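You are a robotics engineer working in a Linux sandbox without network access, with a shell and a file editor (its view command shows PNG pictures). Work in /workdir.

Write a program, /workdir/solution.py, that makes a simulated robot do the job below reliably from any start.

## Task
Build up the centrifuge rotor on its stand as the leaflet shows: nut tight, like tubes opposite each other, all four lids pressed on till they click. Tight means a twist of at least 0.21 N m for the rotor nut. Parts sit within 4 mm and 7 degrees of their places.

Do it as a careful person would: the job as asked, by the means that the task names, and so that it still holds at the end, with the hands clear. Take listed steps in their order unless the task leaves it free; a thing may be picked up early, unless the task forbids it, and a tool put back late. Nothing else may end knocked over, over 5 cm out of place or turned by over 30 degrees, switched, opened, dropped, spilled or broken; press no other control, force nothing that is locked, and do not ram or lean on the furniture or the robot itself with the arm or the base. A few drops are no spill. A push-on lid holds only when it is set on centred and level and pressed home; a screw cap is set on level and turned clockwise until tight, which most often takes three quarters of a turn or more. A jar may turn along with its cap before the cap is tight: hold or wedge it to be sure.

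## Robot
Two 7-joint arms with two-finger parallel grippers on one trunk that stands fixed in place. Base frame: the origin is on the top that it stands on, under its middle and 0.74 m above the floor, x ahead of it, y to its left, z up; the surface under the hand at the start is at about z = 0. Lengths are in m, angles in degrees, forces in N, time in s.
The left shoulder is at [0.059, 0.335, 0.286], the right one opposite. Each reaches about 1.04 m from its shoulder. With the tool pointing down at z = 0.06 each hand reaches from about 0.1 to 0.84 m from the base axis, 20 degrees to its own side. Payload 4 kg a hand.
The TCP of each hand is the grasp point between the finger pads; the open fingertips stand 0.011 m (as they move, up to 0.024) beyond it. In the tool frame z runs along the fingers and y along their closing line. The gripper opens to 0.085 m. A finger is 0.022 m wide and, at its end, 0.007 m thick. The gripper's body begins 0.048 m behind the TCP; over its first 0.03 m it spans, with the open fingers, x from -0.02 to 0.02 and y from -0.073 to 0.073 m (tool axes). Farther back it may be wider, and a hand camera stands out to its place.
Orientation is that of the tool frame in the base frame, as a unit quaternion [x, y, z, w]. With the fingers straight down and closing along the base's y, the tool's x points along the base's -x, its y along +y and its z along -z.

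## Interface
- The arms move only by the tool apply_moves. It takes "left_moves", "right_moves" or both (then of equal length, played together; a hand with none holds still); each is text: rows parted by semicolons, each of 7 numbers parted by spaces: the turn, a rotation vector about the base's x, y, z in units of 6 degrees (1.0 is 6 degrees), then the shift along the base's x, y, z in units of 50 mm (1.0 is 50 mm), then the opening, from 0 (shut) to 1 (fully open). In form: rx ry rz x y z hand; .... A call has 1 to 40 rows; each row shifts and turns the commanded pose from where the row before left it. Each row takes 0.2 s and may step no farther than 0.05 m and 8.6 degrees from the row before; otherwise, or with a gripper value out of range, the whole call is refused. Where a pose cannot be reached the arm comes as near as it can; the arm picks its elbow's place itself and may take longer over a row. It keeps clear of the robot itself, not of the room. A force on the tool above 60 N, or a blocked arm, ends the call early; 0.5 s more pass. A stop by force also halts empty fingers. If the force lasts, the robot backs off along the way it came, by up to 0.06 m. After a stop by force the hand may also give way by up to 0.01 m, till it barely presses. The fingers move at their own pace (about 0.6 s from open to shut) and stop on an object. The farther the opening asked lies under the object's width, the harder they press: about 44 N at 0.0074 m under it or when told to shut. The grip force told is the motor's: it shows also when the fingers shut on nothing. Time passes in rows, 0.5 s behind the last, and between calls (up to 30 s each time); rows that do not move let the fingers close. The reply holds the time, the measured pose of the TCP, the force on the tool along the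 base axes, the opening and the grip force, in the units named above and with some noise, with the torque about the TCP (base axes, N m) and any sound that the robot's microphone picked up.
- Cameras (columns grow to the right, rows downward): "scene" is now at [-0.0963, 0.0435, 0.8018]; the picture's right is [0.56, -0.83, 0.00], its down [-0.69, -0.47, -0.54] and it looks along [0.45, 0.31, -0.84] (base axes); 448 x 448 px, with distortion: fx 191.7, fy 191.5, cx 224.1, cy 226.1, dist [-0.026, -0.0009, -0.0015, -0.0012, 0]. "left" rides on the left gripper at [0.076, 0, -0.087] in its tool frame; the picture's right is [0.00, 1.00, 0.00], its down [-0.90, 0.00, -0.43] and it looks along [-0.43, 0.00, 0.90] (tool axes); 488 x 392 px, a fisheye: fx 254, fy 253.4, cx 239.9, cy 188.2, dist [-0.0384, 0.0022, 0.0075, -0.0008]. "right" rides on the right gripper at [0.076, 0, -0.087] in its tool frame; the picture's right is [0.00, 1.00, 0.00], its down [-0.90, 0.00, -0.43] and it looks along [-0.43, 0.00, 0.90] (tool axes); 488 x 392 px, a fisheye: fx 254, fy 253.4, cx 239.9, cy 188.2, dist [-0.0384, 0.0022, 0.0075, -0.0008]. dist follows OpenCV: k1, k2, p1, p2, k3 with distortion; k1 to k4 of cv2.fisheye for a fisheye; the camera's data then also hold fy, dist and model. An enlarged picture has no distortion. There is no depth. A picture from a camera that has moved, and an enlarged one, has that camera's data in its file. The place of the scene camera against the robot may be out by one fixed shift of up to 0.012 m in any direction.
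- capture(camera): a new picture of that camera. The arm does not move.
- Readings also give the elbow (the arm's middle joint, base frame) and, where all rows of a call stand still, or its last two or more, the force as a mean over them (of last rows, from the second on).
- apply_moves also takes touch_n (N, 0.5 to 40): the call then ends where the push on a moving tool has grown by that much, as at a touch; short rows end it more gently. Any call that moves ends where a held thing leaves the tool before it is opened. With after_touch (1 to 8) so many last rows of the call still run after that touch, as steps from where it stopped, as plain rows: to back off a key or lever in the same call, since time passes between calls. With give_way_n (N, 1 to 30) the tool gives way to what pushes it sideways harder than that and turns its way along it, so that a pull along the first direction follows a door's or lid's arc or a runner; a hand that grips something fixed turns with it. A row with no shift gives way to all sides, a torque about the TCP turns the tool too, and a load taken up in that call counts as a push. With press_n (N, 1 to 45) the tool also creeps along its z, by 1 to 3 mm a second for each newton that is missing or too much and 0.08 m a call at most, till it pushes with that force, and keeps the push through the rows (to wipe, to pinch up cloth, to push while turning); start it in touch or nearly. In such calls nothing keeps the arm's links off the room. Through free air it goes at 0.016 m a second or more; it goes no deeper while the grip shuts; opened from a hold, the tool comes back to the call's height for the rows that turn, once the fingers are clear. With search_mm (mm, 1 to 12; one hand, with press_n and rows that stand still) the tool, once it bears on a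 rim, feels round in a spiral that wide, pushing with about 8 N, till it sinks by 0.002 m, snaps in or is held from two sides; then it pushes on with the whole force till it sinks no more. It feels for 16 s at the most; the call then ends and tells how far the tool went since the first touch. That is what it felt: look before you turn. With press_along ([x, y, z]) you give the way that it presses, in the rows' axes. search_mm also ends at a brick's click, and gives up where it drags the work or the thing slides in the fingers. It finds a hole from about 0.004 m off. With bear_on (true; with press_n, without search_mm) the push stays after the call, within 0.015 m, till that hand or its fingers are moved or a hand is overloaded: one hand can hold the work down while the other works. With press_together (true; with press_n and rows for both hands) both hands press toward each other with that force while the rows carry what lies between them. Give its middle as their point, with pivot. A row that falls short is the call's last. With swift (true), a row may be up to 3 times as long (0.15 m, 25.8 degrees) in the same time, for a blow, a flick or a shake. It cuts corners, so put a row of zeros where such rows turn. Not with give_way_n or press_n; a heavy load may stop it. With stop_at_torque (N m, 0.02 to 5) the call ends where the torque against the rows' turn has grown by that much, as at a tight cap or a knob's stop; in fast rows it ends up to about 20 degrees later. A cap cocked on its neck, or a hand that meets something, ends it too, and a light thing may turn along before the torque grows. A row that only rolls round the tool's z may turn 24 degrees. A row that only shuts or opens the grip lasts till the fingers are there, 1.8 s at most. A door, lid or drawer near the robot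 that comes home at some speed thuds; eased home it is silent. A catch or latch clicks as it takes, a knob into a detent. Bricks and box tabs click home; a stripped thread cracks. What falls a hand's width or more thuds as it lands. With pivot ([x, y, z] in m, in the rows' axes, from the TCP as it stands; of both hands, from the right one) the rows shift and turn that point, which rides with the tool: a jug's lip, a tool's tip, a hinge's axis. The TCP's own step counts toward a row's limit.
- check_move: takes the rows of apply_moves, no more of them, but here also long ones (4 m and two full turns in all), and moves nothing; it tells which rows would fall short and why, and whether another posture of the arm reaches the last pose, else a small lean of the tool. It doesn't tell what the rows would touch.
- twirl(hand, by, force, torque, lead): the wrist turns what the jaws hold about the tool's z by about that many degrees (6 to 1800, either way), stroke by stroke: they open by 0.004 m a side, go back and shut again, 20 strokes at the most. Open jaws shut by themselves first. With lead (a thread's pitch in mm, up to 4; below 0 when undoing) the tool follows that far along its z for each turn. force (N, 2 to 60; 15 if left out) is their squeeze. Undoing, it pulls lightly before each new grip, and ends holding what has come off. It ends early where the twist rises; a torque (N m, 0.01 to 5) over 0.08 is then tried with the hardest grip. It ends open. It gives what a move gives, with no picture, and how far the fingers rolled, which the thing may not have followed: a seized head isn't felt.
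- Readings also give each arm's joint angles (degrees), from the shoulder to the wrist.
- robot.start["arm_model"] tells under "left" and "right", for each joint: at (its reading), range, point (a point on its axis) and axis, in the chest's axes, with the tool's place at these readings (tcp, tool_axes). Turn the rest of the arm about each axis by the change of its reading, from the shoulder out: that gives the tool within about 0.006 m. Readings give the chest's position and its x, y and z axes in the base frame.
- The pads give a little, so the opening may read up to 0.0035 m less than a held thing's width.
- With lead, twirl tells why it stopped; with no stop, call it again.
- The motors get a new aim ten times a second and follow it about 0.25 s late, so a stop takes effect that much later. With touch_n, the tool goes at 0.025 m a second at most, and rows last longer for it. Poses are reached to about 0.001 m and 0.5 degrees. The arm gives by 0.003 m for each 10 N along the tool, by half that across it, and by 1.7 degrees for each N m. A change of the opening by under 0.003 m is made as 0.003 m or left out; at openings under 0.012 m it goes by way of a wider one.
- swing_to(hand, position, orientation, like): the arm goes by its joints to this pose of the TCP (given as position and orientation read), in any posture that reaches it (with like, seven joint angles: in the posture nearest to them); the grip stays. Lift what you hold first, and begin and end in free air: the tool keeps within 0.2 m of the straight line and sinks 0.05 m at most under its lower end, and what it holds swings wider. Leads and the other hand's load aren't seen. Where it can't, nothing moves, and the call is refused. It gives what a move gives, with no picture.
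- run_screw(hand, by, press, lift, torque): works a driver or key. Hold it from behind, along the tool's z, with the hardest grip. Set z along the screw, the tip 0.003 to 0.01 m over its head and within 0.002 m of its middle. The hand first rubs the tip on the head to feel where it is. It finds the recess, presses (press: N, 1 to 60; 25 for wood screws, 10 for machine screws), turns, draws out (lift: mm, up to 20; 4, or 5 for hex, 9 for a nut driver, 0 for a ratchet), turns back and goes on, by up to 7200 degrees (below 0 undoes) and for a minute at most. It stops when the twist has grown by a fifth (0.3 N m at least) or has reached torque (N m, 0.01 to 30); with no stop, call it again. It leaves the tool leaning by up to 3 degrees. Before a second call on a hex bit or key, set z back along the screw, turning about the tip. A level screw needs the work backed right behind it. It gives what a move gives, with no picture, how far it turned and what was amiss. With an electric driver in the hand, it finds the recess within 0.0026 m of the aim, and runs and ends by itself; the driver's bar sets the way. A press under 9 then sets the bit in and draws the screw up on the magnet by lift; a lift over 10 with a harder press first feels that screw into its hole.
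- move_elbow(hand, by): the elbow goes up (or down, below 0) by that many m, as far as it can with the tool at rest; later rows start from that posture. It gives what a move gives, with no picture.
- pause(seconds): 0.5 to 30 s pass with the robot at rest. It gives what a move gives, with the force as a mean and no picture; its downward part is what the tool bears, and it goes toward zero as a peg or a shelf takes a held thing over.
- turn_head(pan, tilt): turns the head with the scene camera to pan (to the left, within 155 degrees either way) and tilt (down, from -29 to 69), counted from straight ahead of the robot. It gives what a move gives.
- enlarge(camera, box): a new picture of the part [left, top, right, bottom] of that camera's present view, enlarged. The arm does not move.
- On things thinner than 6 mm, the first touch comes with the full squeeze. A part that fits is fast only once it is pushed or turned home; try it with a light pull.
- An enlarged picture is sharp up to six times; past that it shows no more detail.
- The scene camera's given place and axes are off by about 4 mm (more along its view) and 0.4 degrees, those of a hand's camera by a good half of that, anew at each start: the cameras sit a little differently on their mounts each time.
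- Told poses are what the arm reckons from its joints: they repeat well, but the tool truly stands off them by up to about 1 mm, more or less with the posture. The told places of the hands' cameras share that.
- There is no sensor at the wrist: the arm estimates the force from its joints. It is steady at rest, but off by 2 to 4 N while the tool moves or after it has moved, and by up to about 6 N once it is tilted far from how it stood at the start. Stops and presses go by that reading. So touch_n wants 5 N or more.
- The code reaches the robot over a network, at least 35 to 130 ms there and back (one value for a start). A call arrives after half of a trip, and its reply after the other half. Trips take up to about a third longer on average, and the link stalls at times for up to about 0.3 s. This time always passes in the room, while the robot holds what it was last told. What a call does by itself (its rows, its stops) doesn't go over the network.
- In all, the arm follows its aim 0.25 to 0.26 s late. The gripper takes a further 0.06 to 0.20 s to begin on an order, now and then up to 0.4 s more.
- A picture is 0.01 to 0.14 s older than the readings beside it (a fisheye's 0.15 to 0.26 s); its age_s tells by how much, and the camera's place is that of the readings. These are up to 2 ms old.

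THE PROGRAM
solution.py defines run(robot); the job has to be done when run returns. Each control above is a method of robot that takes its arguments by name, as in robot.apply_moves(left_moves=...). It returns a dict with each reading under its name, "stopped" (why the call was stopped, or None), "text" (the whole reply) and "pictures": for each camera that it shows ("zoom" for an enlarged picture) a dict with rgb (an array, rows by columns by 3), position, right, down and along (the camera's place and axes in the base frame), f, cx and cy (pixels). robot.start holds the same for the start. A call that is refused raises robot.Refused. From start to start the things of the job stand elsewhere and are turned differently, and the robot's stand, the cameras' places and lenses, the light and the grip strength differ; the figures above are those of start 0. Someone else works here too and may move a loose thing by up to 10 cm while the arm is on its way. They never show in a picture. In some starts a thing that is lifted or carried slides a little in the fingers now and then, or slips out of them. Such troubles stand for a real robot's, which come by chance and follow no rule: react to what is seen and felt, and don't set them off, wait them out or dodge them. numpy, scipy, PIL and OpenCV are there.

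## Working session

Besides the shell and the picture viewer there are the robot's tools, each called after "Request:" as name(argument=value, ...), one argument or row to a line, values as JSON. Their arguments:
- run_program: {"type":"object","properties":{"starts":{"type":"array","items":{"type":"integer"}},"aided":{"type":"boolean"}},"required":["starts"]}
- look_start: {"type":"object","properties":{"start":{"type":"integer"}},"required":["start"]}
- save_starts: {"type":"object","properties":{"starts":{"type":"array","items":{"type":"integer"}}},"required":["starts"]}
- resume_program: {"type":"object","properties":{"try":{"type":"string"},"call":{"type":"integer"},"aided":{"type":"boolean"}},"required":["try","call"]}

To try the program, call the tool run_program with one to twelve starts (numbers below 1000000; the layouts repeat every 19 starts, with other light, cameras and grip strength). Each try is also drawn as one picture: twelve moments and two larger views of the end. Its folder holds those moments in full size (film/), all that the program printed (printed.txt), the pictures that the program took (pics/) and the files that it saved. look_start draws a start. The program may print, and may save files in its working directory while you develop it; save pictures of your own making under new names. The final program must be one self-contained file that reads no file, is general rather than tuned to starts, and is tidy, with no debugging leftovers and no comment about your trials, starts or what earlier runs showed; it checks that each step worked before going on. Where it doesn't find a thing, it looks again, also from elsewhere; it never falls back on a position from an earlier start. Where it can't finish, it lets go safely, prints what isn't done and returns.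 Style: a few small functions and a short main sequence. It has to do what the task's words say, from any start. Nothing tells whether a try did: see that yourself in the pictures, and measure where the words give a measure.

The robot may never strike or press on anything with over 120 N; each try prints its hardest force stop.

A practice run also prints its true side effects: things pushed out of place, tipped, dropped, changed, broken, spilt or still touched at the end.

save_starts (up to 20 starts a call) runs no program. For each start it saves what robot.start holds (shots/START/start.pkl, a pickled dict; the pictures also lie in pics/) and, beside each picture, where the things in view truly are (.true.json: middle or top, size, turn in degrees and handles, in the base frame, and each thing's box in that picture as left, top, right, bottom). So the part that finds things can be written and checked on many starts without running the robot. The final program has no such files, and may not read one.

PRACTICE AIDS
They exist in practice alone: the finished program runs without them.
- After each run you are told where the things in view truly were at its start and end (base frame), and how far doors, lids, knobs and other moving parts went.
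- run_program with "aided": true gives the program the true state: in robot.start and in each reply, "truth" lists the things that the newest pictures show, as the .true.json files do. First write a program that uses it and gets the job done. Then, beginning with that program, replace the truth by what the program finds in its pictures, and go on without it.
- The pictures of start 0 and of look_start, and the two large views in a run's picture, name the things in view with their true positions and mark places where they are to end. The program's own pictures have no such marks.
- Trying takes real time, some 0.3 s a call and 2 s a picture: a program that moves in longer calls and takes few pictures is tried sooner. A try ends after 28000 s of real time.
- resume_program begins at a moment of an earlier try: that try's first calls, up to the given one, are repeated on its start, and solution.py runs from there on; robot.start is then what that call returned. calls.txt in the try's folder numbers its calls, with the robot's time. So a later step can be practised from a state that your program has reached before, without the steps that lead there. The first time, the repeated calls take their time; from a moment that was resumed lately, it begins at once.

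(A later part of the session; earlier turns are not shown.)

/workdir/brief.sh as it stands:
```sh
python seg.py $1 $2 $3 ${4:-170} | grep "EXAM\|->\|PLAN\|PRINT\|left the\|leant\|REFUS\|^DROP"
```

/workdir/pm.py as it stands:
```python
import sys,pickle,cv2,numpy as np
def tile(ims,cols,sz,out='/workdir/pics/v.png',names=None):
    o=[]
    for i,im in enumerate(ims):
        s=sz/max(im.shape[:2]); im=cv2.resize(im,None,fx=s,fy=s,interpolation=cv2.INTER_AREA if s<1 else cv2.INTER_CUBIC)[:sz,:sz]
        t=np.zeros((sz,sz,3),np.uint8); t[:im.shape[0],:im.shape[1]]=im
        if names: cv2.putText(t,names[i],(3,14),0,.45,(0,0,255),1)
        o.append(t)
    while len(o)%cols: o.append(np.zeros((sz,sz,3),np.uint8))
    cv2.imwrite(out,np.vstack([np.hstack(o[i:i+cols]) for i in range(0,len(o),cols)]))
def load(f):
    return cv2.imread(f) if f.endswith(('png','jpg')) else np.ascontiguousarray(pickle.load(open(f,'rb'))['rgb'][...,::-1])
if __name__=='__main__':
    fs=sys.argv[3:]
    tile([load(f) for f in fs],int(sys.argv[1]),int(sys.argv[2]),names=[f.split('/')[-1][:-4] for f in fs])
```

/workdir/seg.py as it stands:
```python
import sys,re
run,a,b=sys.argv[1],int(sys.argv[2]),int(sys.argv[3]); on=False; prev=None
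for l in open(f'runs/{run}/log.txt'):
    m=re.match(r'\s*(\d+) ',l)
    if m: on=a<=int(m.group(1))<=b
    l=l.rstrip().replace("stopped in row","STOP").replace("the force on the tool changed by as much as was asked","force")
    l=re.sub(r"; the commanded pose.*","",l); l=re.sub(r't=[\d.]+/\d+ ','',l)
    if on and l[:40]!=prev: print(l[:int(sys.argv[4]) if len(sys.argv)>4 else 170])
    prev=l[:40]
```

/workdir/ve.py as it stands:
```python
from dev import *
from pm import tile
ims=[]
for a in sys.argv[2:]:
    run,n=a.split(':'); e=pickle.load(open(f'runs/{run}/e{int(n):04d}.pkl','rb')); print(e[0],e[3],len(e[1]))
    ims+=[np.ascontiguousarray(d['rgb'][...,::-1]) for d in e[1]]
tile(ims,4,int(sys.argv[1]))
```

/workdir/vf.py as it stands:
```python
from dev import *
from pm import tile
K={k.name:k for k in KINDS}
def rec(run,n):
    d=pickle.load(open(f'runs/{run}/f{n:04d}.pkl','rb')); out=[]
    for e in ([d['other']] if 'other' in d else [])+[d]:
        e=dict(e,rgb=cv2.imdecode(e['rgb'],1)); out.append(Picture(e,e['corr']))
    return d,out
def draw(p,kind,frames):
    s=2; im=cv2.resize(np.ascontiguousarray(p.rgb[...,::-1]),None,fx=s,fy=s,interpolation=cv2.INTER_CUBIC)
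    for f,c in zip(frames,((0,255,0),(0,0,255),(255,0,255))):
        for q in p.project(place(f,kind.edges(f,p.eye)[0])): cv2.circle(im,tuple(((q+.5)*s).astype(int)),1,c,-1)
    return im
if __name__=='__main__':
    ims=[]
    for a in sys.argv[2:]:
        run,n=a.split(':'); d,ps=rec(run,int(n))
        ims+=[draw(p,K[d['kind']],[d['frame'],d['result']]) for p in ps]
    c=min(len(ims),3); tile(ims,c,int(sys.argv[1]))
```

Request:
run_program(
  starts=[71,73,74,75],
  aided=true,
)

```text
start 71: the program ran to its end; ended at 3790 s after 1271 calls; force stops 0; side effects: none; picture: runs/033_start71/film.png
truly, at the start (base frame, m): rotor stand middle [0.6, 0.324, 0.056], turned 179.0 degrees; rotor yoke middle [0.866, 0.289, 0.017], turned -71.0 degrees; rotor bucket middle [0.502, 0.48, 0.04], turned -90.0 degrees; wide tube adapter middle [0.597, 0.478, 0.044], turned -13.0 degrees; wide harvest tube middle [0.447, 0.412, 0.058], turned -117.0 degrees; rotor bucket middle [0.403, 0.518, 0.04], turned -123.0 degrees; narrow tube adapter middle [0.899, 0.46, 0.044], turned -171.0 degrees; narrow harvest tube middle [0.421, 0.305, 0.063], turned -173.0 degrees; rotor bucket middle [0.285, 0.514, 0.04], turned 91.0 degrees; wide tube adapter middle [0.614, 0.57, 0.044], turned -41.0 degrees; wide harvest tube middle [0.306, 0.169, 0.058], turned -174.0 degrees; rotor bucket middle [0.316, 0.402, 0.04], turned -94.0 degrees; narrow tube adapter middle [0.673, 0.482, 0.044], turned 86.0 degrees; narrow harvest tube middle [0.357, 0.297, 0.063], turned -173.0 degrees; rotor nut middle [0.392, 0.368, 0.009], turned -172.0 degrees; bucket lid middle [0.193, 0.428, 0.03], turned 143.0 degrees
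truly, at the end (base frame, m): rotor stand middle [0.6, 0.324, 0.056], turned 179.0 degrees; rotor yoke middle [0.599, 0.324, 0.078], turned -50.0 degrees; rotor bucket middle [0.539, 0.274, 0.053], turned -140.0 degrees; wide tube adapter middle [0.567, 0.304, 0.107], turned 55.0 degrees; wide harvest tube middle [0.364, 0.538, 0.016], turned -114.0 degrees; rotor bucket middle [0.659, 0.373, 0.053], turned -140.0 degrees; narrow tube adapter middle [0.659, 0.374, 0.061], turned -131.0 degrees; narrow harvest tube middle [0.421, 0.305, 0.063], turned -173.0 degrees; rotor bucket middle [0.649, 0.263, 0.053], turned -50.0 degrees; wide tube adapter middle [0.649, 0.262, 0.061], turned -99.0 degrees; wide harvest tube middle [0.306, 0.169, 0.058], turned -174.0 degrees; rotor bucket middle [0.549, 0.384, 0.053], turned -49.0 degrees; narrow tube adapter middle [0.538, 0.274, 0.061], turned 69.0 degrees; narrow harvest tube middle [0.357, 0.297, 0.063], turned -173.0 degrees; rotor nut middle [0.6, 0.324, 0.104], turned -156.0 degrees; bucket lid middle [0.193, 0.428, 0.03], turned 143.0 degrees
53 DROP yoke 0.11
55 Looking again: forced drop
105 Looking again: the stand is not where it was
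109 Looking again: the stand is not where it was
147 Looking again: the yoke is not between the fingers
219 Looking again: the hand fell short (stopped in row 2 (left hand): the force on the tool changed by as much as was asked; the commanded pose now lies on the row's line, as far along as the tool got)
396 DROP bucket 0.29
398 Looking again: forced drop
594 DROP wide adapter 0.14
596 Looking again: forced drop
780 Looking again: no wide adapter can be taken
943 Looking again: no wide adapter can be taken
1052 Looking again: no wide adapter can be taken
1161 Looking again: no wide adapter can be taken
1270 Looking again: no wide adapter can be taken
1270 Looking again: enough surveys
1270 Looking again: enough surveys
1270 Looking again: enough surveys
1270 Looking again: enough surveys
1270 Looking again: enough surveys
1270 FAILED wide adapter
1271 fitted 9

start 73: the program ran to its end; ended at 1534 s after 543 calls; force stops 0; side effects: none; picture: runs/033_start73/film.png
truly, at the start (base frame, m): rotor stand middle [0.49, -0.128, 0.056], turned 0.0 degrees; rotor yoke middle [0.234, -0.059, 0.017], turned -7.0 degrees; rotor bucket middle [0.678, -0.339, 0.04], turned 93.0 degrees; wide tube adapter middle [0.338, -0.219, 0.044], turned 102.0 degrees; wide harvest tube middle [0.558, 0.027, 0.058], turned 93.0 degrees; rotor bucket middle [0.724, -0.263, 0.04], turned 88.0 degrees; narrow tube adapter middle [0.6, -0.373, 0.044], turned 163.0 degrees; narrow harvest tube middle [0.66, -0.045, 0.063], turned -7.0 degrees; rotor bucket middle [0.539, -0.3, 0.04], turned -85.0 degrees; wide tube adapter middle [0.23, -0.325, 0.044], turned 6.0 degrees; wide harvest tube middle [0.821, -0.136, 0.058], turned 44.0 degrees; rotor bucket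 middle [0.714, -0.165, 0.04], turned -26.0 degrees; narrow tube adapter middle [0.084, -0.234, 0.044], turned 162.0 degrees; narrow harvest tube middle [0.724, -0.053, 0.063], turned -7.0 degrees; rotor nut middle [0.47, -0.382, 0.009], turned 149.0 degrees; bucket lid middle [0.774, -0.348, 0.03], turned 174.0 degrees
truly, at the end (base frame, m): rotor stand middle [0.49, -0.128, 0.056], turned 0.0 degrees; rotor yoke middle [0.49, -0.128, 0.078], turned -80.0 degrees; rotor bucket middle [0.234, -0.055, 0.027], turned 22.0 degrees; wide tube adapter middle [0.338, -0.219, 0.044], turned 102.0 degrees; wide harvest tube middle [0.558, 0.027, 0.058], turned 93.0 degrees; rotor bucket middle [0.504, -0.204, 0.053], turned 100.0 degrees; narrow tube adapter middle [0.6, -0.373, 0.044], turned 163.0 degrees; narrow harvest tube middle [0.66, -0.045, 0.063], turned -7.0 degrees; rotor bucket middle [0.567, -0.114, 0.053], turned 10.0 degrees; wide tube adapter middle [0.23, -0.325, 0.044], turned 6.0 degrees; wide harvest tube middle [0.821, -0.136, 0.058], turned 44.0 degrees; rotor bucket middle [0.477, -0.051, 0.053], turned -80.0 degrees; narrow tube adapter middle [0.084, -0.234, 0.044], turned 162.0 degrees; narrow harvest tube middle [0.724, -0.053, 0.063], turned -7.0 degrees; rotor nut middle [0.49, -0.128, 0.104], turned 169.0 degrees; bucket lid middle [0.774, -0.348, 0.03], turned 174.0 degrees
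53 DROP yoke 0.12
55 Looking again: forced drop
179 DROP bucket 0.43
181 Looking again: forced drop
335 Looking again: the bucket is not gripped as it should be
383 Looking again: the bucket is not gripped as it should be
430 Looking again: the bucket is not gripped as it should be
493 Looking again: the bucket is not gripped as it should be
540 Looking again: the bucket is not gripped as it should be
542 Looking again: enough surveys
542 Looking again: enough surveys
542 Looking again: enough surveys
542 Looking again: enough surveys
542 Looking again: enough surveys
542 FAILED bucket
543 fitted 5

start 74: the program ran to its end; ended at 4581 s after 1571 calls; force stops 0; side effects: rot tube0 on the floor; rot adapter1 on the floor; picture: runs/033_start74/film.png
truly, at the start (base frame, m): rotor stand middle [0.547, 0.249, 0.056], turned -173.0 degrees; rotor yoke middle [0.777, 0.217, 0.017], turned -179.0 degrees; rotor bucket middle [0.229, 0.506, 0.04], turned 79.0 degrees; wide tube adapter middle [0.781, 0.386, 0.044], turned -89.0 degrees; wide harvest tube middle [0.441, 0.41, 0.058], turned 11.0 degrees; rotor bucket middle [0.333, 0.478, 0.04], turned -172.0 degrees; narrow tube adapter middle [0.78, 0.498, 0.044], turned -48.0 degrees; narrow harvest tube middle [0.37, 0.248, 0.063], turned -172.0 degrees; rotor bucket middle [0.171, 0.299, 0.04], turned -102.0 degrees; wide tube adapter middle [0.891, 0.46, 0.044], turned -130.0 degrees; wide harvest tube middle [0.324, 0.35, 0.058], turned -55.0 degrees; rotor bucket middle [0.518, 0.431, 0.04], turned 92.0 degrees; narrow tube adapter middle [0.645, 0.433, 0.044], turned 46.0 degrees; narrow harvest tube middle [0.306, 0.239, 0.063], turned -172.0 degrees; rotor nut middle [0.704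, 0.359, 0.009], turned 0.0 degrees; bucket lid middle [0.23, 0.421, 0.03], turned 18.0 degrees
truly, at the end (base frame, m): rotor stand middle [0.547, 0.249, 0.056], turned -173.0 degrees; rotor yoke middle [0.546, 0.248, 0.078], turned 160.0 degrees; rotor bucket middle [0.474, 0.274, 0.054], turned -20.0 degrees; wide tube adapter middle [0.781, 0.386, 0.044], turned -89.0 degrees; wide harvest tube middle [0.39, 0.748, -0.682], turned 175.0 degrees; rotor bucket middle [0.573, 0.322, 0.053], turned -110.0 degrees; narrow harvest tube middle [0.37, 0.248, 0.063], turned -172.0 degrees; rotor bucket middle [0.519, 0.175, 0.053], turned 70.0 degrees; wide tube adapter middle [0.891, 0.46, 0.044], turned -130.0 degrees; wide harvest tube middle [0.291, 0.373, 0.058], turned -143.0 degrees; rotor bucket middle [0.619, 0.221, 0.053], turned 161.0 degrees; narrow tube adapter middle [0.619, 0.221, 0.061], turned 13.0 degrees; narrow harvest tube middle [0.306, 0.239, 0.063], turned -172.0 degrees; rotor nut middle [0.547, 0.249, 0.104], turned 97.0 degrees; bucket lid middle [0.192, 0.407, 0.03], turned 30.0 degrees; bucket lid middle [0.211, 0.154, 0.03], turned -38.0 degrees
79 DROP nut 0.12
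81 Looking again: forced drop
136 Looking again: the nut meets no thread, so it is upside down
284 Looking again: the bucket has slipped out
350 DROP bucket 0.28
352 Looking again: forced drop
611 Looking again: the bucket is not gripped as it should be
779 Looking again: the bucket is not gripped as it should be
838 Looking again: the bucket is not gripped as it should be
914 Looking again: the bucket is not where it was
1004 Looking again: the bucket is not gripped as it should be
1069 Looking again: the bucket is not gripped as it should be
1191 DROP narrow adapter 0.6
1193 Looking again: forced drop
1348 Looking again: no narrow adapter can be taken
1424 Looking again: no narrow adapter can be taken
1497 Looking again: no narrow adapter can be taken
1570 Looking again: no narrow adapter can be taken
1570 Looking again: enough surveys
1570 Looking again: enough surveys
1570 Looking again: enough surveys
1570 Looking again: enough surveys
1570 Looking again: enough surveys
1570 FAILED narrow adapter
1571 fitted 7

start 75: the program ran to its end; ended at 2414 s after 776 calls; force stops 0; side effects: none; picture: runs/033_start75/film.png
truly, at the start (base frame, m): rotor stand middle [0.593, 0.275, 0.056], turned -177.0 degrees; rotor yoke middle [0.872, 0.277, 0.017], turned 159.0 degrees; rotor bucket middle [0.519, 0.463, 0.04], turned -70.0 degrees; wide tube adapter middle [0.999, 0.454, 0.044], turned 56.0 degrees; wide harvest tube middle [0.283, 0.176, 0.058], turned -133.0 degrees; rotor bucket middle [0.37, 0.479, 0.04], turned -83.0 degrees; narrow tube adapter middle [0.659, 0.436, 0.044], turned -62.0 degrees; narrow harvest tube middle [0.431, 0.263, 0.063], turned -179.0 degrees; rotor bucket middle [0.203, 0.302, 0.04], turned -96.0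 degrees; wide tube adapter middle [0.747, 0.488, 0.044], turned 35.0 degrees; wide harvest tube middle [0.175, 0.396, 0.058], turned 45.0 degrees; rotor bucket middle [0.298, 0.359, 0.04], turned 147.0 degrees; narrow tube adapter middle [0.566, 0.558, 0.044], turned 92.0 degrees; narrow harvest tube middle [0.367, 0.261, 0.063], turned -179.0 degrees; rotor nut middle [0.401, 0.367, 0.009], turned 90.0 degrees; bucket lid middle [0.456, 0.558, 0.03], turned -6.0 degrees
truly, at the end (base frame, m): rotor stand middle [0.593, 0.275, 0.056], turned -177.0 degrees; rotor yoke middle [0.594, 0.275, 0.078], turned -160.0 degrees; rotor bucket middle [0.568, 0.349, 0.053], turned -70.0 degrees; wide tube adapter middle [0.999, 0.454, 0.044], turned 56.0 degrees; wide harvest tube middle [0.283, 0.176, 0.058], turned -133.0 degrees; rotor bucket middle [0.467, 0.263, 0.035], turned 175.0 degrees; narrow tube adapter middle [0.659, 0.436, 0.044], turned -62.0 degrees; narrow harvest tube middle [0.411, 0.266, 0.063], turned -161.0 degrees; rotor bucket middle [0.521, 0.248, 0.053], turned 20.0 degrees; wide tube adapter middle [0.747, 0.488, 0.044], turned 35.0 degrees; wide harvest tube middle [0.175, 0.396, 0.058], turned 45.0 degrees; rotor bucket middle [0.622, 0.202, 0.053], turned -70.0 degrees; narrow tube adapter middle [0.566, 0.558, 0.044], turned 92.0 degrees; narrow harvest tube middle [0.349, 0.26, 0.063], turned -176.0 degrees; rotor nut middle [0.593, 0.275, 0.104], turned 42.0 degrees; bucket lid middle [0.456, 0.558, 0.03], turned -6.0 degrees
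79 DROP nut 0.13
81 Looking again: forced drop
236 Looking again: the bucket has slipped out
291 DROP bucket 0.53
293 Looking again: forced drop
372 Looking again: the bucket did not go in
485 Looking again: the bucket did not go in
497 Looking again: the bucket did not go in
509 Looking again: the bucket did not go in
615 Looking again: no bucket can be taken
652 Looking again: no bucket can be taken
701 Looking again: no bucket can be taken
738 Looking again: no bucket can be taken
775 Looking again: no bucket can be taken
775 Looking again: enough surveys
775 Looking again: enough surveys
775 Looking again: enough surveys
775 Looking again: enough surveys
775 Looking again: enough surveys
775 FAILED bucket
776 fitted 5
```

```bash
cd /workdir; for s in 71 73; do echo == $s; bash brief.sh 033_start$s 1 800 150 2>/dev/null | grep -v "direct h" | head -40; done
```

```text
== 71
DROP yoke 0.112 [864.3 288.9 112.1]
PRINT DROP yoke 0.11
PRINT Looking again: forced drop
EXAMINE [862.5 289.0 0.0] ['yoke']
  -> ('yoke', '[863.2 287.1 15.6]', 'tilt', 1, 'yaw', 17, 0.51) 87
PRINT Looking again: the stand is not where it was
PRINT Looking again: the stand is not where it was
PRINT Looking again: the yoke is not between the fingers
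EXAMINE [832.5 361.5 0.0] ['yoke']
  -> ('yoke', '[833.4 358.6 16.1]', 'tilt', 1, 'yaw', -5, 0.52) 74
PRINT Looking again: the hand fell short (STOP 2 (left hand): force
DROP bucket 0.289 [507.6 368.5 170.3]
PRINT DROP bucket 0.29
PRINT Looking again: forced drop
EXAMINE [632.5 471.5 0.0] ['bucket', 'wide adapter', 'wide tube']
  -> ('wide adapter', '[631.4 472.4 43.6]', 'tilt', 0, 'yaw', 154, 0.63) 108
EXAMINE [382.5 526.5 0.0] ['bucket', 'wide tube']
  -> ('wide tube', '[362.7 536.5 16.3]', 'tilt', 88, 'yaw', 155, 0.38) 60
EXAMINE [575.0 489.0 0.0] ['bucket']
  -> ('bucket', '[580.3 472.5 32.3]', 'tilt', 84, 'yaw', 82, 0.4) 50
PLAN none []
PLAN bucket move h=16 at [580.3 472.5 32.3] tilt 84 yaw 82 pitch 6 roll 20
PLAN none []
PLAN bucket move h=36 at [498.7 496.5 27.0] tilt 90 yaw 110 pitch -22 roll 0
489 REFUSED swing_to was refused: it found no way there; nothing moved
DROP wide adapter 0.144 [597.7 273.2 170.0]
PRINT DROP wide adapter 0.14
PRINT Looking again: forced drop
EXAMINE [362.7 536.5 0.0] ['wide adapter', 'wide tube']
  -> ('wide tube', '[362.8 536.5 16.1]', 'tilt', 88, 'yaw', 155, 0.37) 64
EXAMINE [667.5 221.5 0.0] ['wide adapter']
  -> None 23
EXAMINE [385.0 591.5 0.0] ['wide adapter']
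  -> None 18
EXAMINE [607.5 224.0 0.0] ['wide adapter']
  -> None 70
EXAMINE [630.0 529.0 0.0] ['wide adapter']
  -> None 51
EXAMINE [277.5 594.0 0.0] ['wide adapter']
  -> None 15
== 73
DROP yoke 0.123 [234.3 -58.4 123.7]
PRINT DROP yoke 0.12
PRINT Looking again: forced drop
EXAMINE [237.5 -49.0 0.0] ['yoke']
  -> ('yoke', '[236.6 -49.4 16.9]', 'tilt', 0, 'yaw', -169, 0.58) 96
DROP bucket 0.432 [473.7 -220.2 169.4]
PRINT DROP bucket 0.43
PRINT Looking again: forced drop
EXAMINE [587.5 -224.0 0.0] ['bucket']
  -> ('bucket', '[580.1 -231.5 26.9]', 'tilt', 90, 'yaw', 51, 0.43) 78
PLAN none []
PLAN bucket move h=24 at [580.1 -231.5 26.9] tilt 90 yaw 35 pitch 26 roll -30
PLAN none []
PLAN bucket move h=36 at [235.0 -56.5 27.0] tilt 90 yaw 130 pitch -22 roll 0
PRINT Looking again: the bucket is not gripped as it should be
EXAMINE [236.6 -55.0 0.0] ['bucket']
  -> ('bucket', '[235.2 -55.5 26.0]', 'tilt', 90, 'yaw', 131, 0.4) 59
PLAN none []
PLAN bucket move h=36 at [235.2 -55.5 26.0] tilt 90 yaw 139 pitch -21 roll -20
PRINT Looking again: the bucket is not gripped as it should be
EXAMINE [235.4 -55.7 0.0] ['bucket']
  -> ('bucket', '[233.2 -57.9 27.3]', 'tilt', 90, 'yaw', 132, 0.4) 73
PLAN none []
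PLAN bucket move h=33 at [233.2 -57.9 27.3] tilt 90 yaw -48 pitch 8 roll -0
PRINT Looking again: the bucket is not gripped as it should be
EXAMINE [233.0 -57.4 0.0] ['bucket']
  -> ('bucket', '[232.6 -58.3 26.2]', 'tilt', 90, 'yaw', 133, 0.41) 64
PLAN none []
PLAN bucket move h=17 at [232.6 -58.3 26.2] tilt 90 yaw 133 pitch -8 roll -0
PLAN none []
PLAN bucket move h=38 at [235.0 -56.5 27.0] tilt 90 yaw 110 pitch -37 roll 0
PRINT Looking again: the bucket is not gripped as it should be
EXAMINE [237.7 -56.5 0.0] ['bucket']
  -> ('bucket', '[240.9 -53.9 27.0]', 'tilt', 90, 'yaw', 111, 0.41) 59
PLAN none []
PLAN bucket move h=36 at [240.9 -53.9 27.0] tilt 90 yaw 107 pitch -22 roll 10
PRINT Looking again: the bucket is not gripped as it should be
PRINT Looking again: enough surveys
PRINT FAILED bucket
PRINT fitted 5
```

```bash
cd /workdir && python seg.py 033_start73 300 336 150 | cut -c1-170 | tail -22; for s in 73 74; do grep -B4 "not gripped" runs/033_start$s/log.txt | grep "apply  \|fit" | cut -c1-150 | sed 's/t=[0-9./]* //' ; done
```

```text
317 apply  p=[574.6 -248.9 38.2] F=[3.5 0.2 0.3] w=53.6
318 apply  p=[575.3 -249.4 182.5] F=[1.9 -1.0 -3.4] w=53.6
   319 fit bucket held score 0.47 foot [554.7 -263.3 171.6] d=[0.1 -1.0 -0.4][0.0 -0.0 0.0] truth-fit [0.3 -0.9 -0.6] tilt 90
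320 apply  p=[629.5 -292.9 302.8] F=[0.8 -0.2 -1.0] w=53.6
321 swing  p=[287.5 -118.4 310.4] F=[1.4 -0.8 -1.9] w=53.3 q=[-34, 15, -60, 105, -17, 75, 109]
322 apply  p=[246.0 -68.3 179.4] F=[2.3 -2.4 -2.3] w=53.3
323 apply {'touch_n': 8} p=[246.2 -67.9 41.5] F=[2.0 -1.4 0.2] w=53.3  ["STOP 7 (right hand): force
324 apply  p=[246.3 -67.9 41.5] F=[2.1 -0.9 -0.2] w=84.5
325 apply  p=[246.4 -67.2 181.4] F=[1.7 -1.1 -0.4] w=84.5
326 apply  p=[289.5 -116.2 310.0] F=[0.9 -1.5 0.8] w=84.5
PLAN none []
PLAN bucket move h=36 at [235.0 -56.5 27.0] tilt 90 yaw 130 pitch -22 roll 0
327 swing  p=[204.7 -21.1 310.1] F=[-0.2 1.9 -0.4] w=84.5 q=[78, 15, -2, 93, 18, 87, 46]
328 apply  p=[237.0 -59.8 177.1] F=[-0.8 0.8 0.4] w=84.5
   330 fit bucket held score 0.49 foot [262.5 -85.5 27.0] d=[1.6 1.5 0.0][-0.0 0.0 0.4] truth-fit [-0.6 -1.0 -0.0] tilt 90
331 apply  p=[238.3 -57.4 95.7] F=[-1.3 2.0 0.8] w=66.3
332 apply {'touch_n': 8} p=[239.6 -58.4 36.4] F=[-1.2 1.3 0.2] w=66.3
   333 fit bucket held score 0.50 foot [261.3 -86.4 26.9] d=[-1.2 -0.9 -0.1][-0.0 -0.0 0.0] truth-fit [-0.4 -1.1 0.1] tilt 90
334 apply  p=[239.6 -58.5 36.6] F=[-1.2 -0.3 0.0] w=58.5
335 apply  p=[239.6 -58.4 36.6] F=[-1.2 0.4 -0.8] w=66.0
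PRINT Looking again: the bucket is not gripped as it should be
336 apply  p=[240.2 -58.8 176.8] F=[-0.9 3.1 -1.8] w=66.0
   333 fit bucket held score 0.50 foot [261.3 -86.4 26.9] d=[-1.2 -0.9 -0.1][-0.0 -0.0 0.0] truth-fit [-0.4 -1.1 0.1] tilt 90
334 apply  p=[239.6 -58.5 36.6] F=[-1.2 -0.3 0.0] w=58.5  
335 apply  p=[239.6 -58.4 36.6] F=[-1.2 0.4 -0.8] w=66.0  
   381 fit bucket held score 0.49 foot [261.2 -86.0 27.2] d=[-0.7 -0.3 1.0][0.0 0.0 0.0] truth-fit [0.3 0.0 0.0] tilt 90
382 apply  p=[240.6 -56.1 35.8] F=[1.6 1.7 2.7] w=60.8  
383 apply  p=[240.6 -56.1 35.6] F=[1.6 2.3 2.1] w=65.5  
   428 fit bucket held score 0.38 foot [260.1 -87.6 27.1] d=[0.2 -0.6 -0.4][0.0 0.0 -0.0] truth-fit [-0.2 -0.0 0.1] tilt 90
429 apply  p=[237.4 -61.9 37.6] F=[-0.7 0.2 2.8] w=58.0  
430 apply  p=[237.4 -61.9 37.5] F=[-0.6 0.5 0.9] w=66.0  
   491 fit bucket held score 0.37 foot [248.3 -98.6 26.9] d=[-3.2 -4.5 -0.1][-0.0 0.0 -0.0] truth-fit [-2.5 3.0 0.1] tilt 90
492 apply  p=[238.2 -58.2 35.7] F=[-0.1 3.3 0.7] w=61.9  
493 apply  p=[238.4 -58.0 35.7] F=[-0.4 4.0 -0.8] w=66.0  
   538 fit bucket held score 0.34 foot [252.6 -94.5 25.5] d=[-3.1 -3.2 -1.5][-0.0 -0.0 0.0] truth-fit [-3.4 2.1 1.5] tilt 90
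539 apply  p=[241.3 -57.5 36.6] F=[-1.0 1.3 1.2] w=58.5  
540 apply  p=[241.4 -57.5 36.5] F=[-1.1 1.9 0.7] w=66.3  
   609 fit bucket held score 0.37 foot [371.7 304.0 26.4] d=[-1.1 -0.2 -0.7][0.0 0.0 0.0] truth-fit [-0.2 -0.9 0.5] tilt 90
610 apply  p=[351.9 334.1 36.7] F=[-1.9 0.2 2.5] w=58.0  
611 apply  p=[351.8 334.1 36.6] F=[-1.0 -0.4 1.5] w=66.3  
   777 fit bucket held score 0.25 foot [439.0 493.7 28.4] d=[3.4 4.4 1.4][-0.0 -0.0 0.0] truth-fit [2.6 -2.3 -1.4] tilt 90
778 apply  p=[423.9 523.7 38.2] F=[0.0 0.8 1.2] w=60.4  
779 apply  p=[423.3 523.3 38.1] F=[-0.4 0.9 -0.2] w=66.3  
   836 fit bucket held score 0.44 foot [438.6 490.4 26.8] d=[0.2 -0.5 -0.3][0.0 0.0 -0.0] truth-fit [0.1 -0.3 0.1] tilt 90
837 apply  p=[424.5 528.5 34.8] F=[-0.9 0.2 1.6] w=58.3  
838 apply  p=[424.5 528.5 34.8] F=[-0.8 0.0 1.1] w=66.3  
   1002 fit bucket held score 0.39 foot [371.4 305.5 26.3] d=[-0.7 0.2 0.2][0.0 0.0 0.0] truth-fit [0.5 -1.0 0.5] tilt 90
1003 apply  p=[351.4 335.3 35.8] F=[-1.1 1.7 1.2] w=58.3  
1004 apply  p=[351.4 335.2 35.8] F=[0.5 0.0 0.2] w=66.3  
   1067 fit bucket held score 0.48 foot [402.3 558.4 26.6] d=[2.0 0.9 -0.4][0.0 -0.0 -0.0] truth-fit [-1.0 1.2 0.4] tilt 90
1068 apply  p=[423.6 530.6 37.0] F=[-1.5 2.3 1.5] w=58.3  
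1069 apply  p=[423.5 530.3 36.9] F=[-1.5 1.5 0.8] w=66.3  
```

```bash
cd /workdir && python vf.py 500 033_start73:330 033_start73:333 033_start74:609 033_start74:836 033_start74:1067 033_start73:428
```

```text
(no output)
```

View /workdir/pics/v.png

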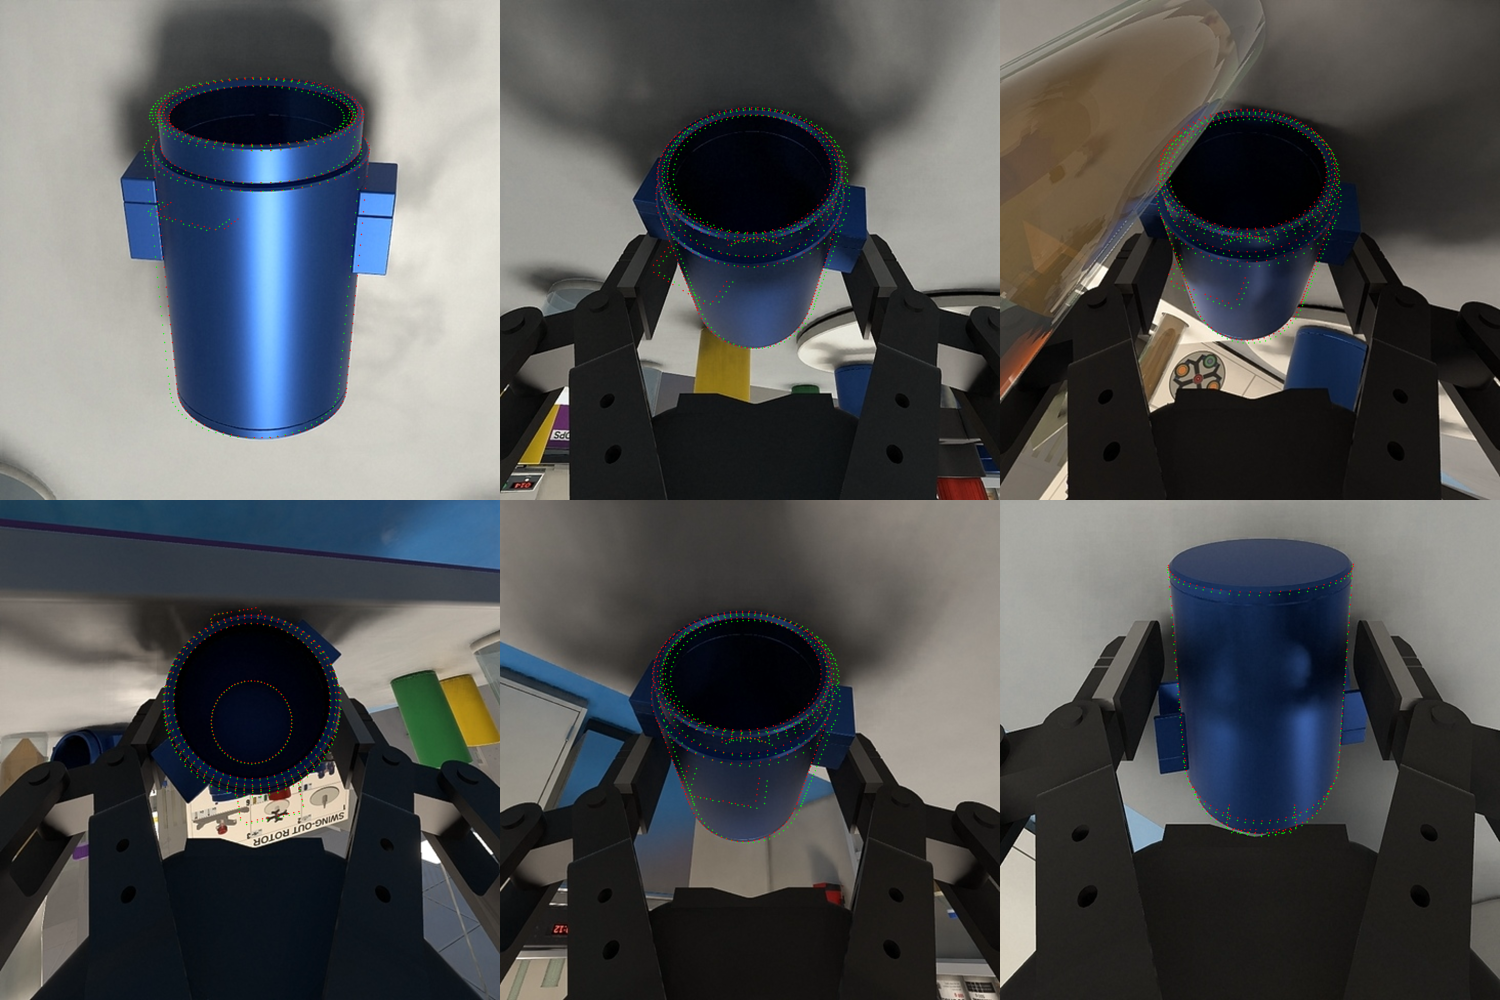

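```bash
cd /workdir && python seg.py 033_start71 92 150 150 | cut -c1-150 | grep -v "^STOCK" | head -48; python seg.py 033_start71 210 222 150 | cut -c1-150;  python vf.py 500 033_start71:104 033_start71:108 033_start71:147
```

```text
94 swing  p=[815.1 319.2 310.1] F=[-0.3 -0.3 1.3] w=85.1 q=[-5, 54, 2, 25, -17, 82, 38]
95 apply  p=[860.2 291.1 179.9] F=[-0.1 -0.6 0.0] w=85.1
   97 fit yoke score 0.54 foot [863.7 287.2 -1.4] d=[0.6 -0.1 0.0][0.0 -0.0 -0.0] truth-fit [1.2 0.8 1.4] tilt 0
98 apply  p=[859.6 289.4 67.2] F=[0.4 -0.4 0.2] w=52.4
99 apply {'touch_n': 8} p=[860.8 289.3 41.5] F=[1.2 -1.8 1.3] w=52.4
   100 fit yoke score 0.44 foot [864.2 287.4 -1.4] d=[0.6 0.0 -0.0][0.0 0.0 -0.0] truth-fit [0.7 0.6 1.4] tilt 0
101 apply  p=[860.9 289.4 41.9] F=[1.1 -1.8 1.3] w=39.2
102 apply  p=[830.1 293.9 212.2] F=[0.6 -0.1 -3.8] w=38.4
103 apply  p=[547.1 385.1 214.1] F=[-0.1 -0.6 -3.8] w=38.4
   104 fit stand score 0.09 foot [597.2 323.8 0.0] d=[-0.3 -0.2 0.0][0.0 0.0 0.0] truth-fit [2.8 0.2 0.0] tilt 0
PRINT Looking again: the stand is not where it was
106 apply  p=[546.8 385.3 310.1] F=[-0.6 -0.7 -3.8] w=38.4
107 apply  p=[583.8 400.0 213.2] F=[-0.1 -1.1 -4.1] w=38.4
   108 fit stand score 0.10 foot [598.2 324.0 0.0] d=[0.7 2.5 0.0][0.0 0.0 0.0] truth-fit [1.8 0.0 0.0] tilt 0
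PRINT Looking again: the stand is not where it was
110 apply  p=[583.3 399.8 310.3] F=[0.3 -0.2 -3.6] w=38.4
111 swing  p=[815.0 316.8 309.2] F=[-0.9 -0.9 -2.8] w=38.4 q=[-5, 53, -2, 28, -12, 78, 35]
112 apply  p=[861.6 290.6 184.4] F=[-0.3 -0.2 -4.7] w=38.4
113 apply {'touch_n': 8} p=[862.5 291.5 42.5] F=[0.5 0.1 4.7] w=38.4
114 apply  p=[862.0 291.2 42.7] F=[0.0 -1.1 1.6] w=70.3
115 apply  p=[861.7 291.2 178.6] F=[-0.2 0.4 -0.2] w=70.3
116 apply  p=[814.2 317.9 310.1] F=[-0.2 -1.1 0.6] w=70.3
117 apply  p=[814.2 317.7 310.2] F=[-0.1 -1.1 0.4] w=85.1
118 swing  p=[154.8 149.8 336.4] F=[0.0 -1.1 -0.2] w=85.1 q=[80, -18, -3, 117, 14, 79, -86]
121 swing  p=[374.7 149.9 336.2] F=[0.2 -1.6 -1.3] w=85.1 q=[42, -2, 5, 104, 10, 65, -40]
124 swing  p=[595.1 149.9 336.3] F=[-1.2 -0.4 0.2] w=85.1 q=[22, 25, 1, 71, 5, 71, -22]
127 swing  p=[756.9 150.0 322.9] F=[-0.5 -1.1 -0.5] w=85.1 q=[18, 42, 1, 48, 7, 67, -19]
130 swing  p=[785.1 450.4 331.0] F=[-0.9 -1.4 0.1] w=85.1 q=[-11, 50, 0, 27, -4, 83, 11]
133 swing  p=[594.2 450.2 336.6] F=[0.6 -0.7 0.4] w=85.1 q=[-16, 22, -2, 76, -4, 68, 16]
136 swing  p=[374.4 450.4 337.0] F=[1.0 -1.5 -0.7] w=85.1 q=[-25, -6, 2, 109, -7, 64, 30]
139 swing  p=[154.6 450.2 335.9] F=[-0.2 -1.5 -0.5] w=85.1 q=[-78, -27, 2, 122, -14, 83, 82]
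PLAN yoke direct h=42 at [865.0 289.0 17.0] tilt 0 yaw -30 pitch 25 roll 0
142 swing  p=[814.1 318.4 309.5] F=[0.2 -0.8 0.3] w=85.1 q=[-5, 52, -2, 29, -13, 78, 35]
143 apply  p=[861.6 290.9 182.7] F=[0.3 -0.2 0.3] w=85.1
   144 fit yoke score 0.48 foot [864.4 288.6 0.0] d=[-0.6 -0.2 0.0][0.0 0.0 -4.2] truth-fit [1.6 1.4 0.0] tilt 0
145 apply  p=[859.8 291.6 68.6] F=[-0.2 -0.7 -0.7] w=52.4
146 apply {'touch_n': 8} p=[860.7 290.8 41.7] F=[0.6 -0.6 1.0] w=52.4
   147 fit yoke score 0.06 foot [862.5 290.7 -0.5] d=[-1.3 2.5 -0.5][0.0 0.0 0.0]
PRINT Looking again: the yoke is not between the fingers
148 apply  p=[860.9 290.5 181.6] F=[-0.1 -0.1 -0.7] w=52.4
149 apply  p=[813.8 319.1 310.6] F=[0.1 -1.4 -0.6] w=52.4
150 apply  p=[813.8 318.9 310.6] F=[1.3 -0.6 0.1] w=85.1
211 apply  p=[586.9 271.4 220.1] F=[0.4 -0.9 0.4] w=85.1
   212 fit yoke 2v score 0.53 foot [597.8 323.3 60.7] d=[1.5 -0.6 -0.3][0.0 0.0 0.3] truth-fit [1.2 0.7 0.3] tilt 0
213 apply  p=[586.9 271.5 310.5] F=[-0.2 -0.1 -0.8] w=85.1
PLAN nut direct h=25 at [390.0 366.5 9.0] tilt 0 yaw 100 pitch 5 roll 0
214 swing  p=[392.6 353.5 310.3] F=[-0.1 -0.7 0.2] w=85.1 q=[-53, 12, -63, 100, 16, 77, -114]
215 apply  p=[389.7 364.9 164.5] F=[-0.1 -1.6 0.0] w=85.1
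   217 fit nut score 0.57 foot [391.0 367.8 0.0] d=[1.0 1.3 0.0][0.0 0.0 0.0] truth-fit [1.0 0.2 0.0] tilt 0
218 apply  p=[391.5 366.8 51.9] F=[0.0 -0.9 -1.1] w=44.5
219 apply {'touch_n': 8} p=[391.2 367.6 41.5] F=[-0.3 -0.8 -1.1] w=44.5  ["STOP 2 (left hand): force
PRINT Looking again: the hand fell short (STOP 2 (left hand): force
220 apply  p=[391.8 366.2 181.1] F=[-0.5 -0.9 -0.6] w=44.5
221 apply  p=[393.7 358.1 310.4] F=[-0.2 -1.3 -0.8] w=44.5
222 apply  p=[393.7 358.2 310.2] F=[-0.2 -1.3 -0.9] w=84.8
```

View /workdir/pics/v.png

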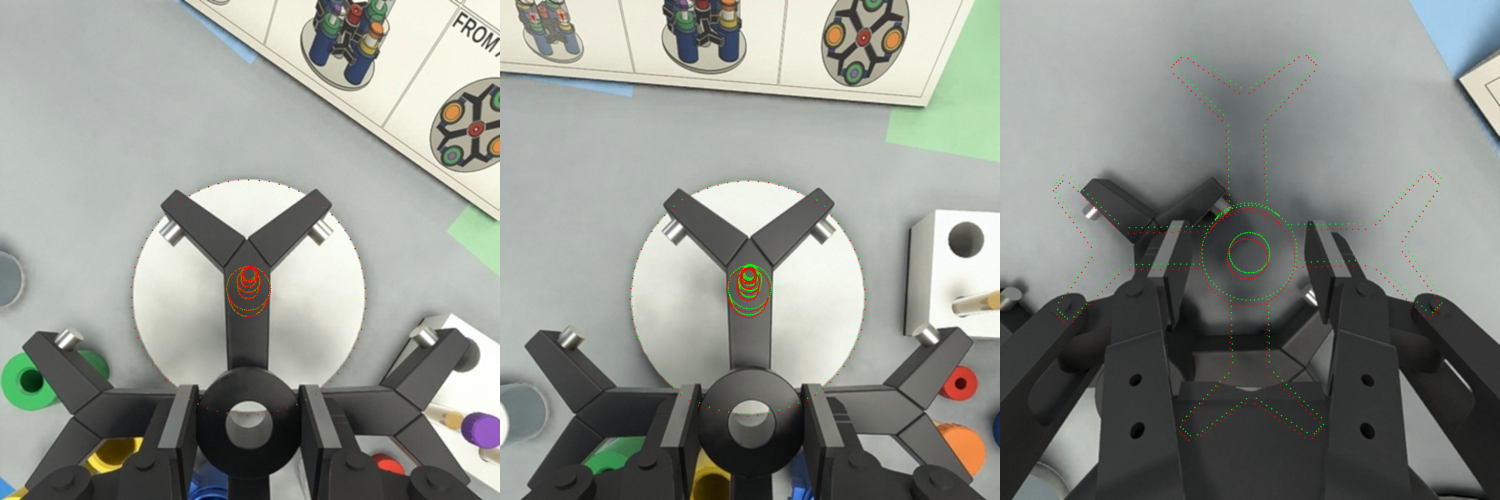

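```bash
cd /workdir && bash brief.sh 033_start75 228 780 150 2>/dev/null | head -50; ls runs/033_start75 | grep ^e | tr '\n' ' '; ls runs/033_start71 | grep ^e | tr '\n' ' '; echo; bash brief.sh 033_start71 590 950 150 2>/dev/null | grep EXAM | cut -c1-30 | tr '\n' ' '
```

```text
236 apply  p=[446.0 411.2 103.1] F=[0.3 1.6 0.5] w=42.5  ['STOP 6 (left hand): the held thing left the tool
PRINT Looking again: the bucket has slipped out
EXAMINE [400.0 456.5 0.0] ['bucket']
  -> ('bucket', '[400.1 454.5 40.4]', 'tilt', 0, 'yaw', -2, 0.49) 59
PLAN bucket direct h=78 at [400.1 454.5 40.4] tilt 0 yaw 158 pitch 15 roll -0
PLAN bucket direct h=78 at [400.1 454.3 40.4] tilt 0 yaw 158 pitch 15 roll -0
DROP bucket 0.535 [520.7 222.1 170.1]
PRINT DROP bucket 0.53
PRINT Looking again: forced drop
EXAMINE [485.0 276.5 0.0] ['bucket']
  -> ('bucket', '[483.1 255.2 56.3]', 'tilt', 56, 'yaw', 122, 0.41) 83
PLAN none [('bucket', '[205.0 304.0 40.0]', 0)]
PLAN bucket move h=42 at [205.0 304.0 40.0] tilt 0 yaw 160 pitch 22 roll 0
PLAN bucket move h=42 at [203.7 302.3 40.0] tilt 0 yaw 164 pitch 22 roll 0
PLAN bucket direct h=88 at [385.0 425.2 40.0] tilt 0 yaw -10 pitch 0 roll 0
PLAN bucket direct h=88 at [385.8 426.4 40.0] tilt 0 yaw -10 pitch 0 roll 0
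PRINT Looking again: the bucket did not go in
EXAMINE [483.1 255.2 0.0] ['bucket', 'narrow tube']
  -> ('narrow tube', '[424.4 264.6 63.3]', 'tilt', 8, 'yaw', 140, 0.45) 109
EXAMINE [402.5 441.5 0.0] ['bucket']
  -> ('bucket', '[401.7 439.5 40.8]', 'tilt', 0, 'yaw', -37, 0.49) 63
EXAMINE [200.0 311.5 0.0] ['bucket']
  -> None 19
EXAMINE [662.5 176.5 0.0] ['bucket']
  -> None 68
EXAMINE [482.5 286.5 0.0] ['bucket']
  -> ('bucket', '[478.0 257.7 55.9]', 'tilt', 58, 'yaw', 108, 0.4) 69
PLAN bucket direct h=89 at [401.7 439.5 40.8] tilt 0 yaw 23 pitch 5 roll -0
PLAN bucket direct h=89 at [401.7 439.4 40.8] tilt 0 yaw 23 pitch 5 roll -0
PRINT Looking again: the bucket did not go in
PRINT Looking again: the bucket did not go in
PRINT Looking again: the bucket did not go in
EXAMINE [478.0 257.7 0.0] ['bucket', 'narrow tube']
  -> ('bucket', '[472.9 263.8 37.9]', 'tilt', 78, 'yaw', 93, 0.34) 108
EXAMINE [412.5 269.0 0.0] ['narrow tube']
  -> ('narrow tube', '[415.8 266.5 63.0]', 'tilt', 5, 'yaw', 148, 0.47) 48
EXAMINE [355.0 264.0 0.0] ['narrow tube']
  -> ('narrow tube', '[354.0 262.1 62.9]', 'tilt', 1, 'yaw', -24, 0.45) 35
PLAN bucket direct h=76 at [385.0 425.2 40.0] tilt 0 yaw -120 pitch 5 roll 0
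PLAN bucket direct h=76 at [383.1 421.3 40.0] tilt 0 yaw -120 pitch 5 roll 0
PLAN none []
PLAN none [('bucket', '[472.9 263.8 37.9]', 78)]
PRINT Looking again: no bucket can be taken
EXAMINE [472.9 263.8 0.0] ['bucket']
  -> ('bucket', '[466.9 263.8 34.6]', 'tilt', 78, 'yaw', 94, 0.35) 76
PLAN none []
PLAN none [('bucket', '[466.9 263.8 34.6]', 78)]
PRINT Looking again: no bucket can be taken
EXAMINE [466.9 263.8 0.0] ['bucket', 'narrow tube']
  -> ('bucket', '[466.8 263.6 34.5]', 'tilt', 78, 'yaw', 94, 0.34) 101
e0119.pkl e0275.pkl e0331.pkl e0423.pkl e0435.pkl e0438.pkl e0450.pkl e0462.pkl e0560.pkl e0572.pkl e0584.pkl e0652.pkl e0689.pkl e0701.pkl e0738.pkl e0775.pkl e0093.pkl e0186.pkl e0436.pkl e0448.pkl e0460.pkl e0634.pkl e0637.pkl e0640.pkl e0652.pkl e0664.pkl e0667.pkl e0670.pkl e0706.pkl e0718.pkl e0754.pkl e0817.pkl e0820.pkl e0832.pkl e0844.pkl e0847.pkl e0850.pkl e0853.pkl e0889.pkl e0892.pkl e0904.pkl e0907.pkl e0943.pkl e0980.pkl e1016.pkl e1052.pkl e1089.pkl e1125.pkl e1161.pkl e1198.pkl e1234.pkl e1270.pkl 
EXAMINE [362.7 536.5 0.0] ['wi EXAMINE [667.5 221.5 0.0] ['wi EXAMINE [385.0 591.5 0.0] ['wi EXAMINE [607.5 224.0 0.0] ['wi EXAMINE [630.0 529.0 0.0] ['wi EXAMINE [277.5 594.0 0.0] ['wi EXAMINE [435.0 626.5 0.0] ['wi EXAMINE [362.8 536.5 0.0] ['wi EXAMINE [547.5 226.5 0.0] ['wi EXAMINE [362.8 536.5 0.0] ['wi EXAMINE [362.9 536.5 0.0] ['wi EXAMINE [615.0 596.5 0.0] ['wi EXAMINE [665.0 221.5 0.0] ['wi EXAMINE [605.0 224.0 0.0] ['wi EXAMINE [385.0 594.0 0.0] ['wi EXAMINE [560.0 621.5 0.0] ['wi EXAMINE [280.0 596.5 0.0] ['wi EXAMINE [362.7 536.3 0.0] ['wi EXAMINE [437.5 626.5 0.0] ['wi EXAMINE [545.0 226.5 0.0] ['wi EXAMINE [450.0 464.0 0.0] ['wi EXAMINE [362.8 536.4 0.0] ['wi 
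```

```bash
cd /workdir && python ve.py 380 033_start75:331 033_start75:689 033_start71:652; python seg.py 033_start75 355 385 150 | cut -c1-150
```

```text
[0.485  0.2765 0.    ] ['bucket'] 4
[0.46687329 0.26377627 0.        ] ['bucket', 'narrow tube'] 4
[0.6075 0.224  0.    ] ['wide adapter'] 4
355 apply  p=[384.5 424.9 310.4] F=[2.4 0.5 -1.1] w=84.8
356 swing  p=[385.8 426.2 310.1] F=[1.7 0.6 -0.8] w=84.8 q=[-17, 5, 0, 100, 0, 74, 27]
357 apply  p=[385.4 426.0 228.4] F=[1.1 0.9 -1.1] w=84.8
   358 fit bucket score 0.55 foot [385.8 426.5 0.0] d=[0.1 -0.0 0.0][0.0 0.0 0.0] truth-fit [0.2 -0.5 0.0] tilt 0
359 apply  p=[386.3 426.9 114.0] F=[1.0 -0.6 -2.5] w=65.5
360 apply {'touch_n': 8} p=[385.9 426.3 88.2] F=[-0.9 -0.1 -1.0] w=65.5
   361 fit bucket score 0.46 foot [385.8 426.2 0.3] d=[-0.3 0.1 0.3][0.0 0.0 0.0] truth-fit [0.2 -0.2 -0.3] tilt 0
362 apply  p=[385.8 426.2 88.5] F=[-0.5 -0.3 -1.3] w=53.5
363 apply  p=[450.6 379.1 258.7] F=[2.3 -0.5 -3.9] w=53.5
364 apply  p=[460.9 259.2 258.1] F=[1.3 1.5 -4.0] w=53.5
   365 fit yoke score 0.42 foot [594.0 275.7 61.0] d=[-0.4 -0.3 0.0][0.0 0.0 -0.1] truth-fit [-1.0 -0.7 0.0] tilt 0
   366 fit bucket held score 0.45 foot [461.1 259.7 170.3] d=[-0.4 0.1 0.7][0.0 0.0 0.0] truth-fit [-0.2 -0.8 -0.3] tilt 0
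367 apply  p=[521.1 248.5 258.3] F=[1.5 0.5 -3.8] w=53.5
368 apply {'touch_n': 10} p=[520.0 248.6 174.8] F=[2.5 -0.7 -2.2] w=53.5
   369 fit bucket held score 0.46 foot [520.2 249.3 86.3] d=[-0.1 0.1 -0.7][0.0 0.0 0.0] truth-fit [-0.3 -0.3 -0.3] tilt 0
   369 fit bucket held score 0.45 foot [520.2 249.3 86.4] d=[-0.1 0.1 -0.6][0.0 0.0 0.0] truth-fit [-0.4 -0.2 -0.4] tilt 0
370 apply {'touch_n': 10} p=[521.4 248.4 168.9] F=[3.7 -0.3 2.2] w=53.5
371 apply {'touch_n': 10} p=[521.9 249.1 122.1] F=[4.8 -0.1 -0.7] w=53.2  ["STOP 3 (left hand): force
372 apply {'press_n': 10, 'search_mm': 4} p=[526.1 252.7 117.5] F=[-1.8 1.0 5.3] w=53.2  ['the left tool went since the first touch: [0.0046, 0.0037, 
PRINT Looking again: the bucket did not go in
373 apply  p=[525.9 249.2 254.6] F=[0.8 -0.6 -3.0] w=53.2
374 apply  p=[527.1 245.8 310.2] F=[1.8 -0.7 -3.5] w=53.2
375 swing  p=[385.4 422.9 309.6] F=[1.9 -0.7 -2.2] w=53.2 q=[-13, 5, 3, 101, 0, 75, -4]
376 apply  p=[385.9 422.6 228.2] F=[1.2 -0.4 -3.1] w=53.2
377 apply {'touch_n': 8} p=[385.0 424.6 90.8] F=[1.9 -0.1 -1.5] w=53.2  ["STOP 7 (left hand): force
378 apply  p=[385.2 424.8 90.8] F=[2.1 -0.1 -1.6] w=84.8
379 apply  p=[385.2 422.7 231.1] F=[0.5 0.7 -2.4] w=84.8
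380 apply  p=[387.1 422.3 309.9] F=[2.4 0.6 -0.6] w=84.8
381 swing  p=[520.6 248.3 309.1] F=[0.7 0.7 -1.1] w=84.8 q=[10, 22, 0, 78, 0, 80, 0]
382 apply  p=[498.7 299.6 220.9] F=[0.2 0.1 -0.3] w=84.8
384 apply  p=[483.6 209.7 219.9] F=[2.5 3.4 -0.1] w=84.8
   385 fit bucket 2v score 0.06 foot [529.2 255.5 19.1] d=[3.1 -10.2 6.1][0.0 0.0 -2.0]
   385 fit bucket 2v score 0.08 foot [545.3 250.3 40.8] d=[9.4 7.3 9.7][-23.8 10.7 -8.0]
```

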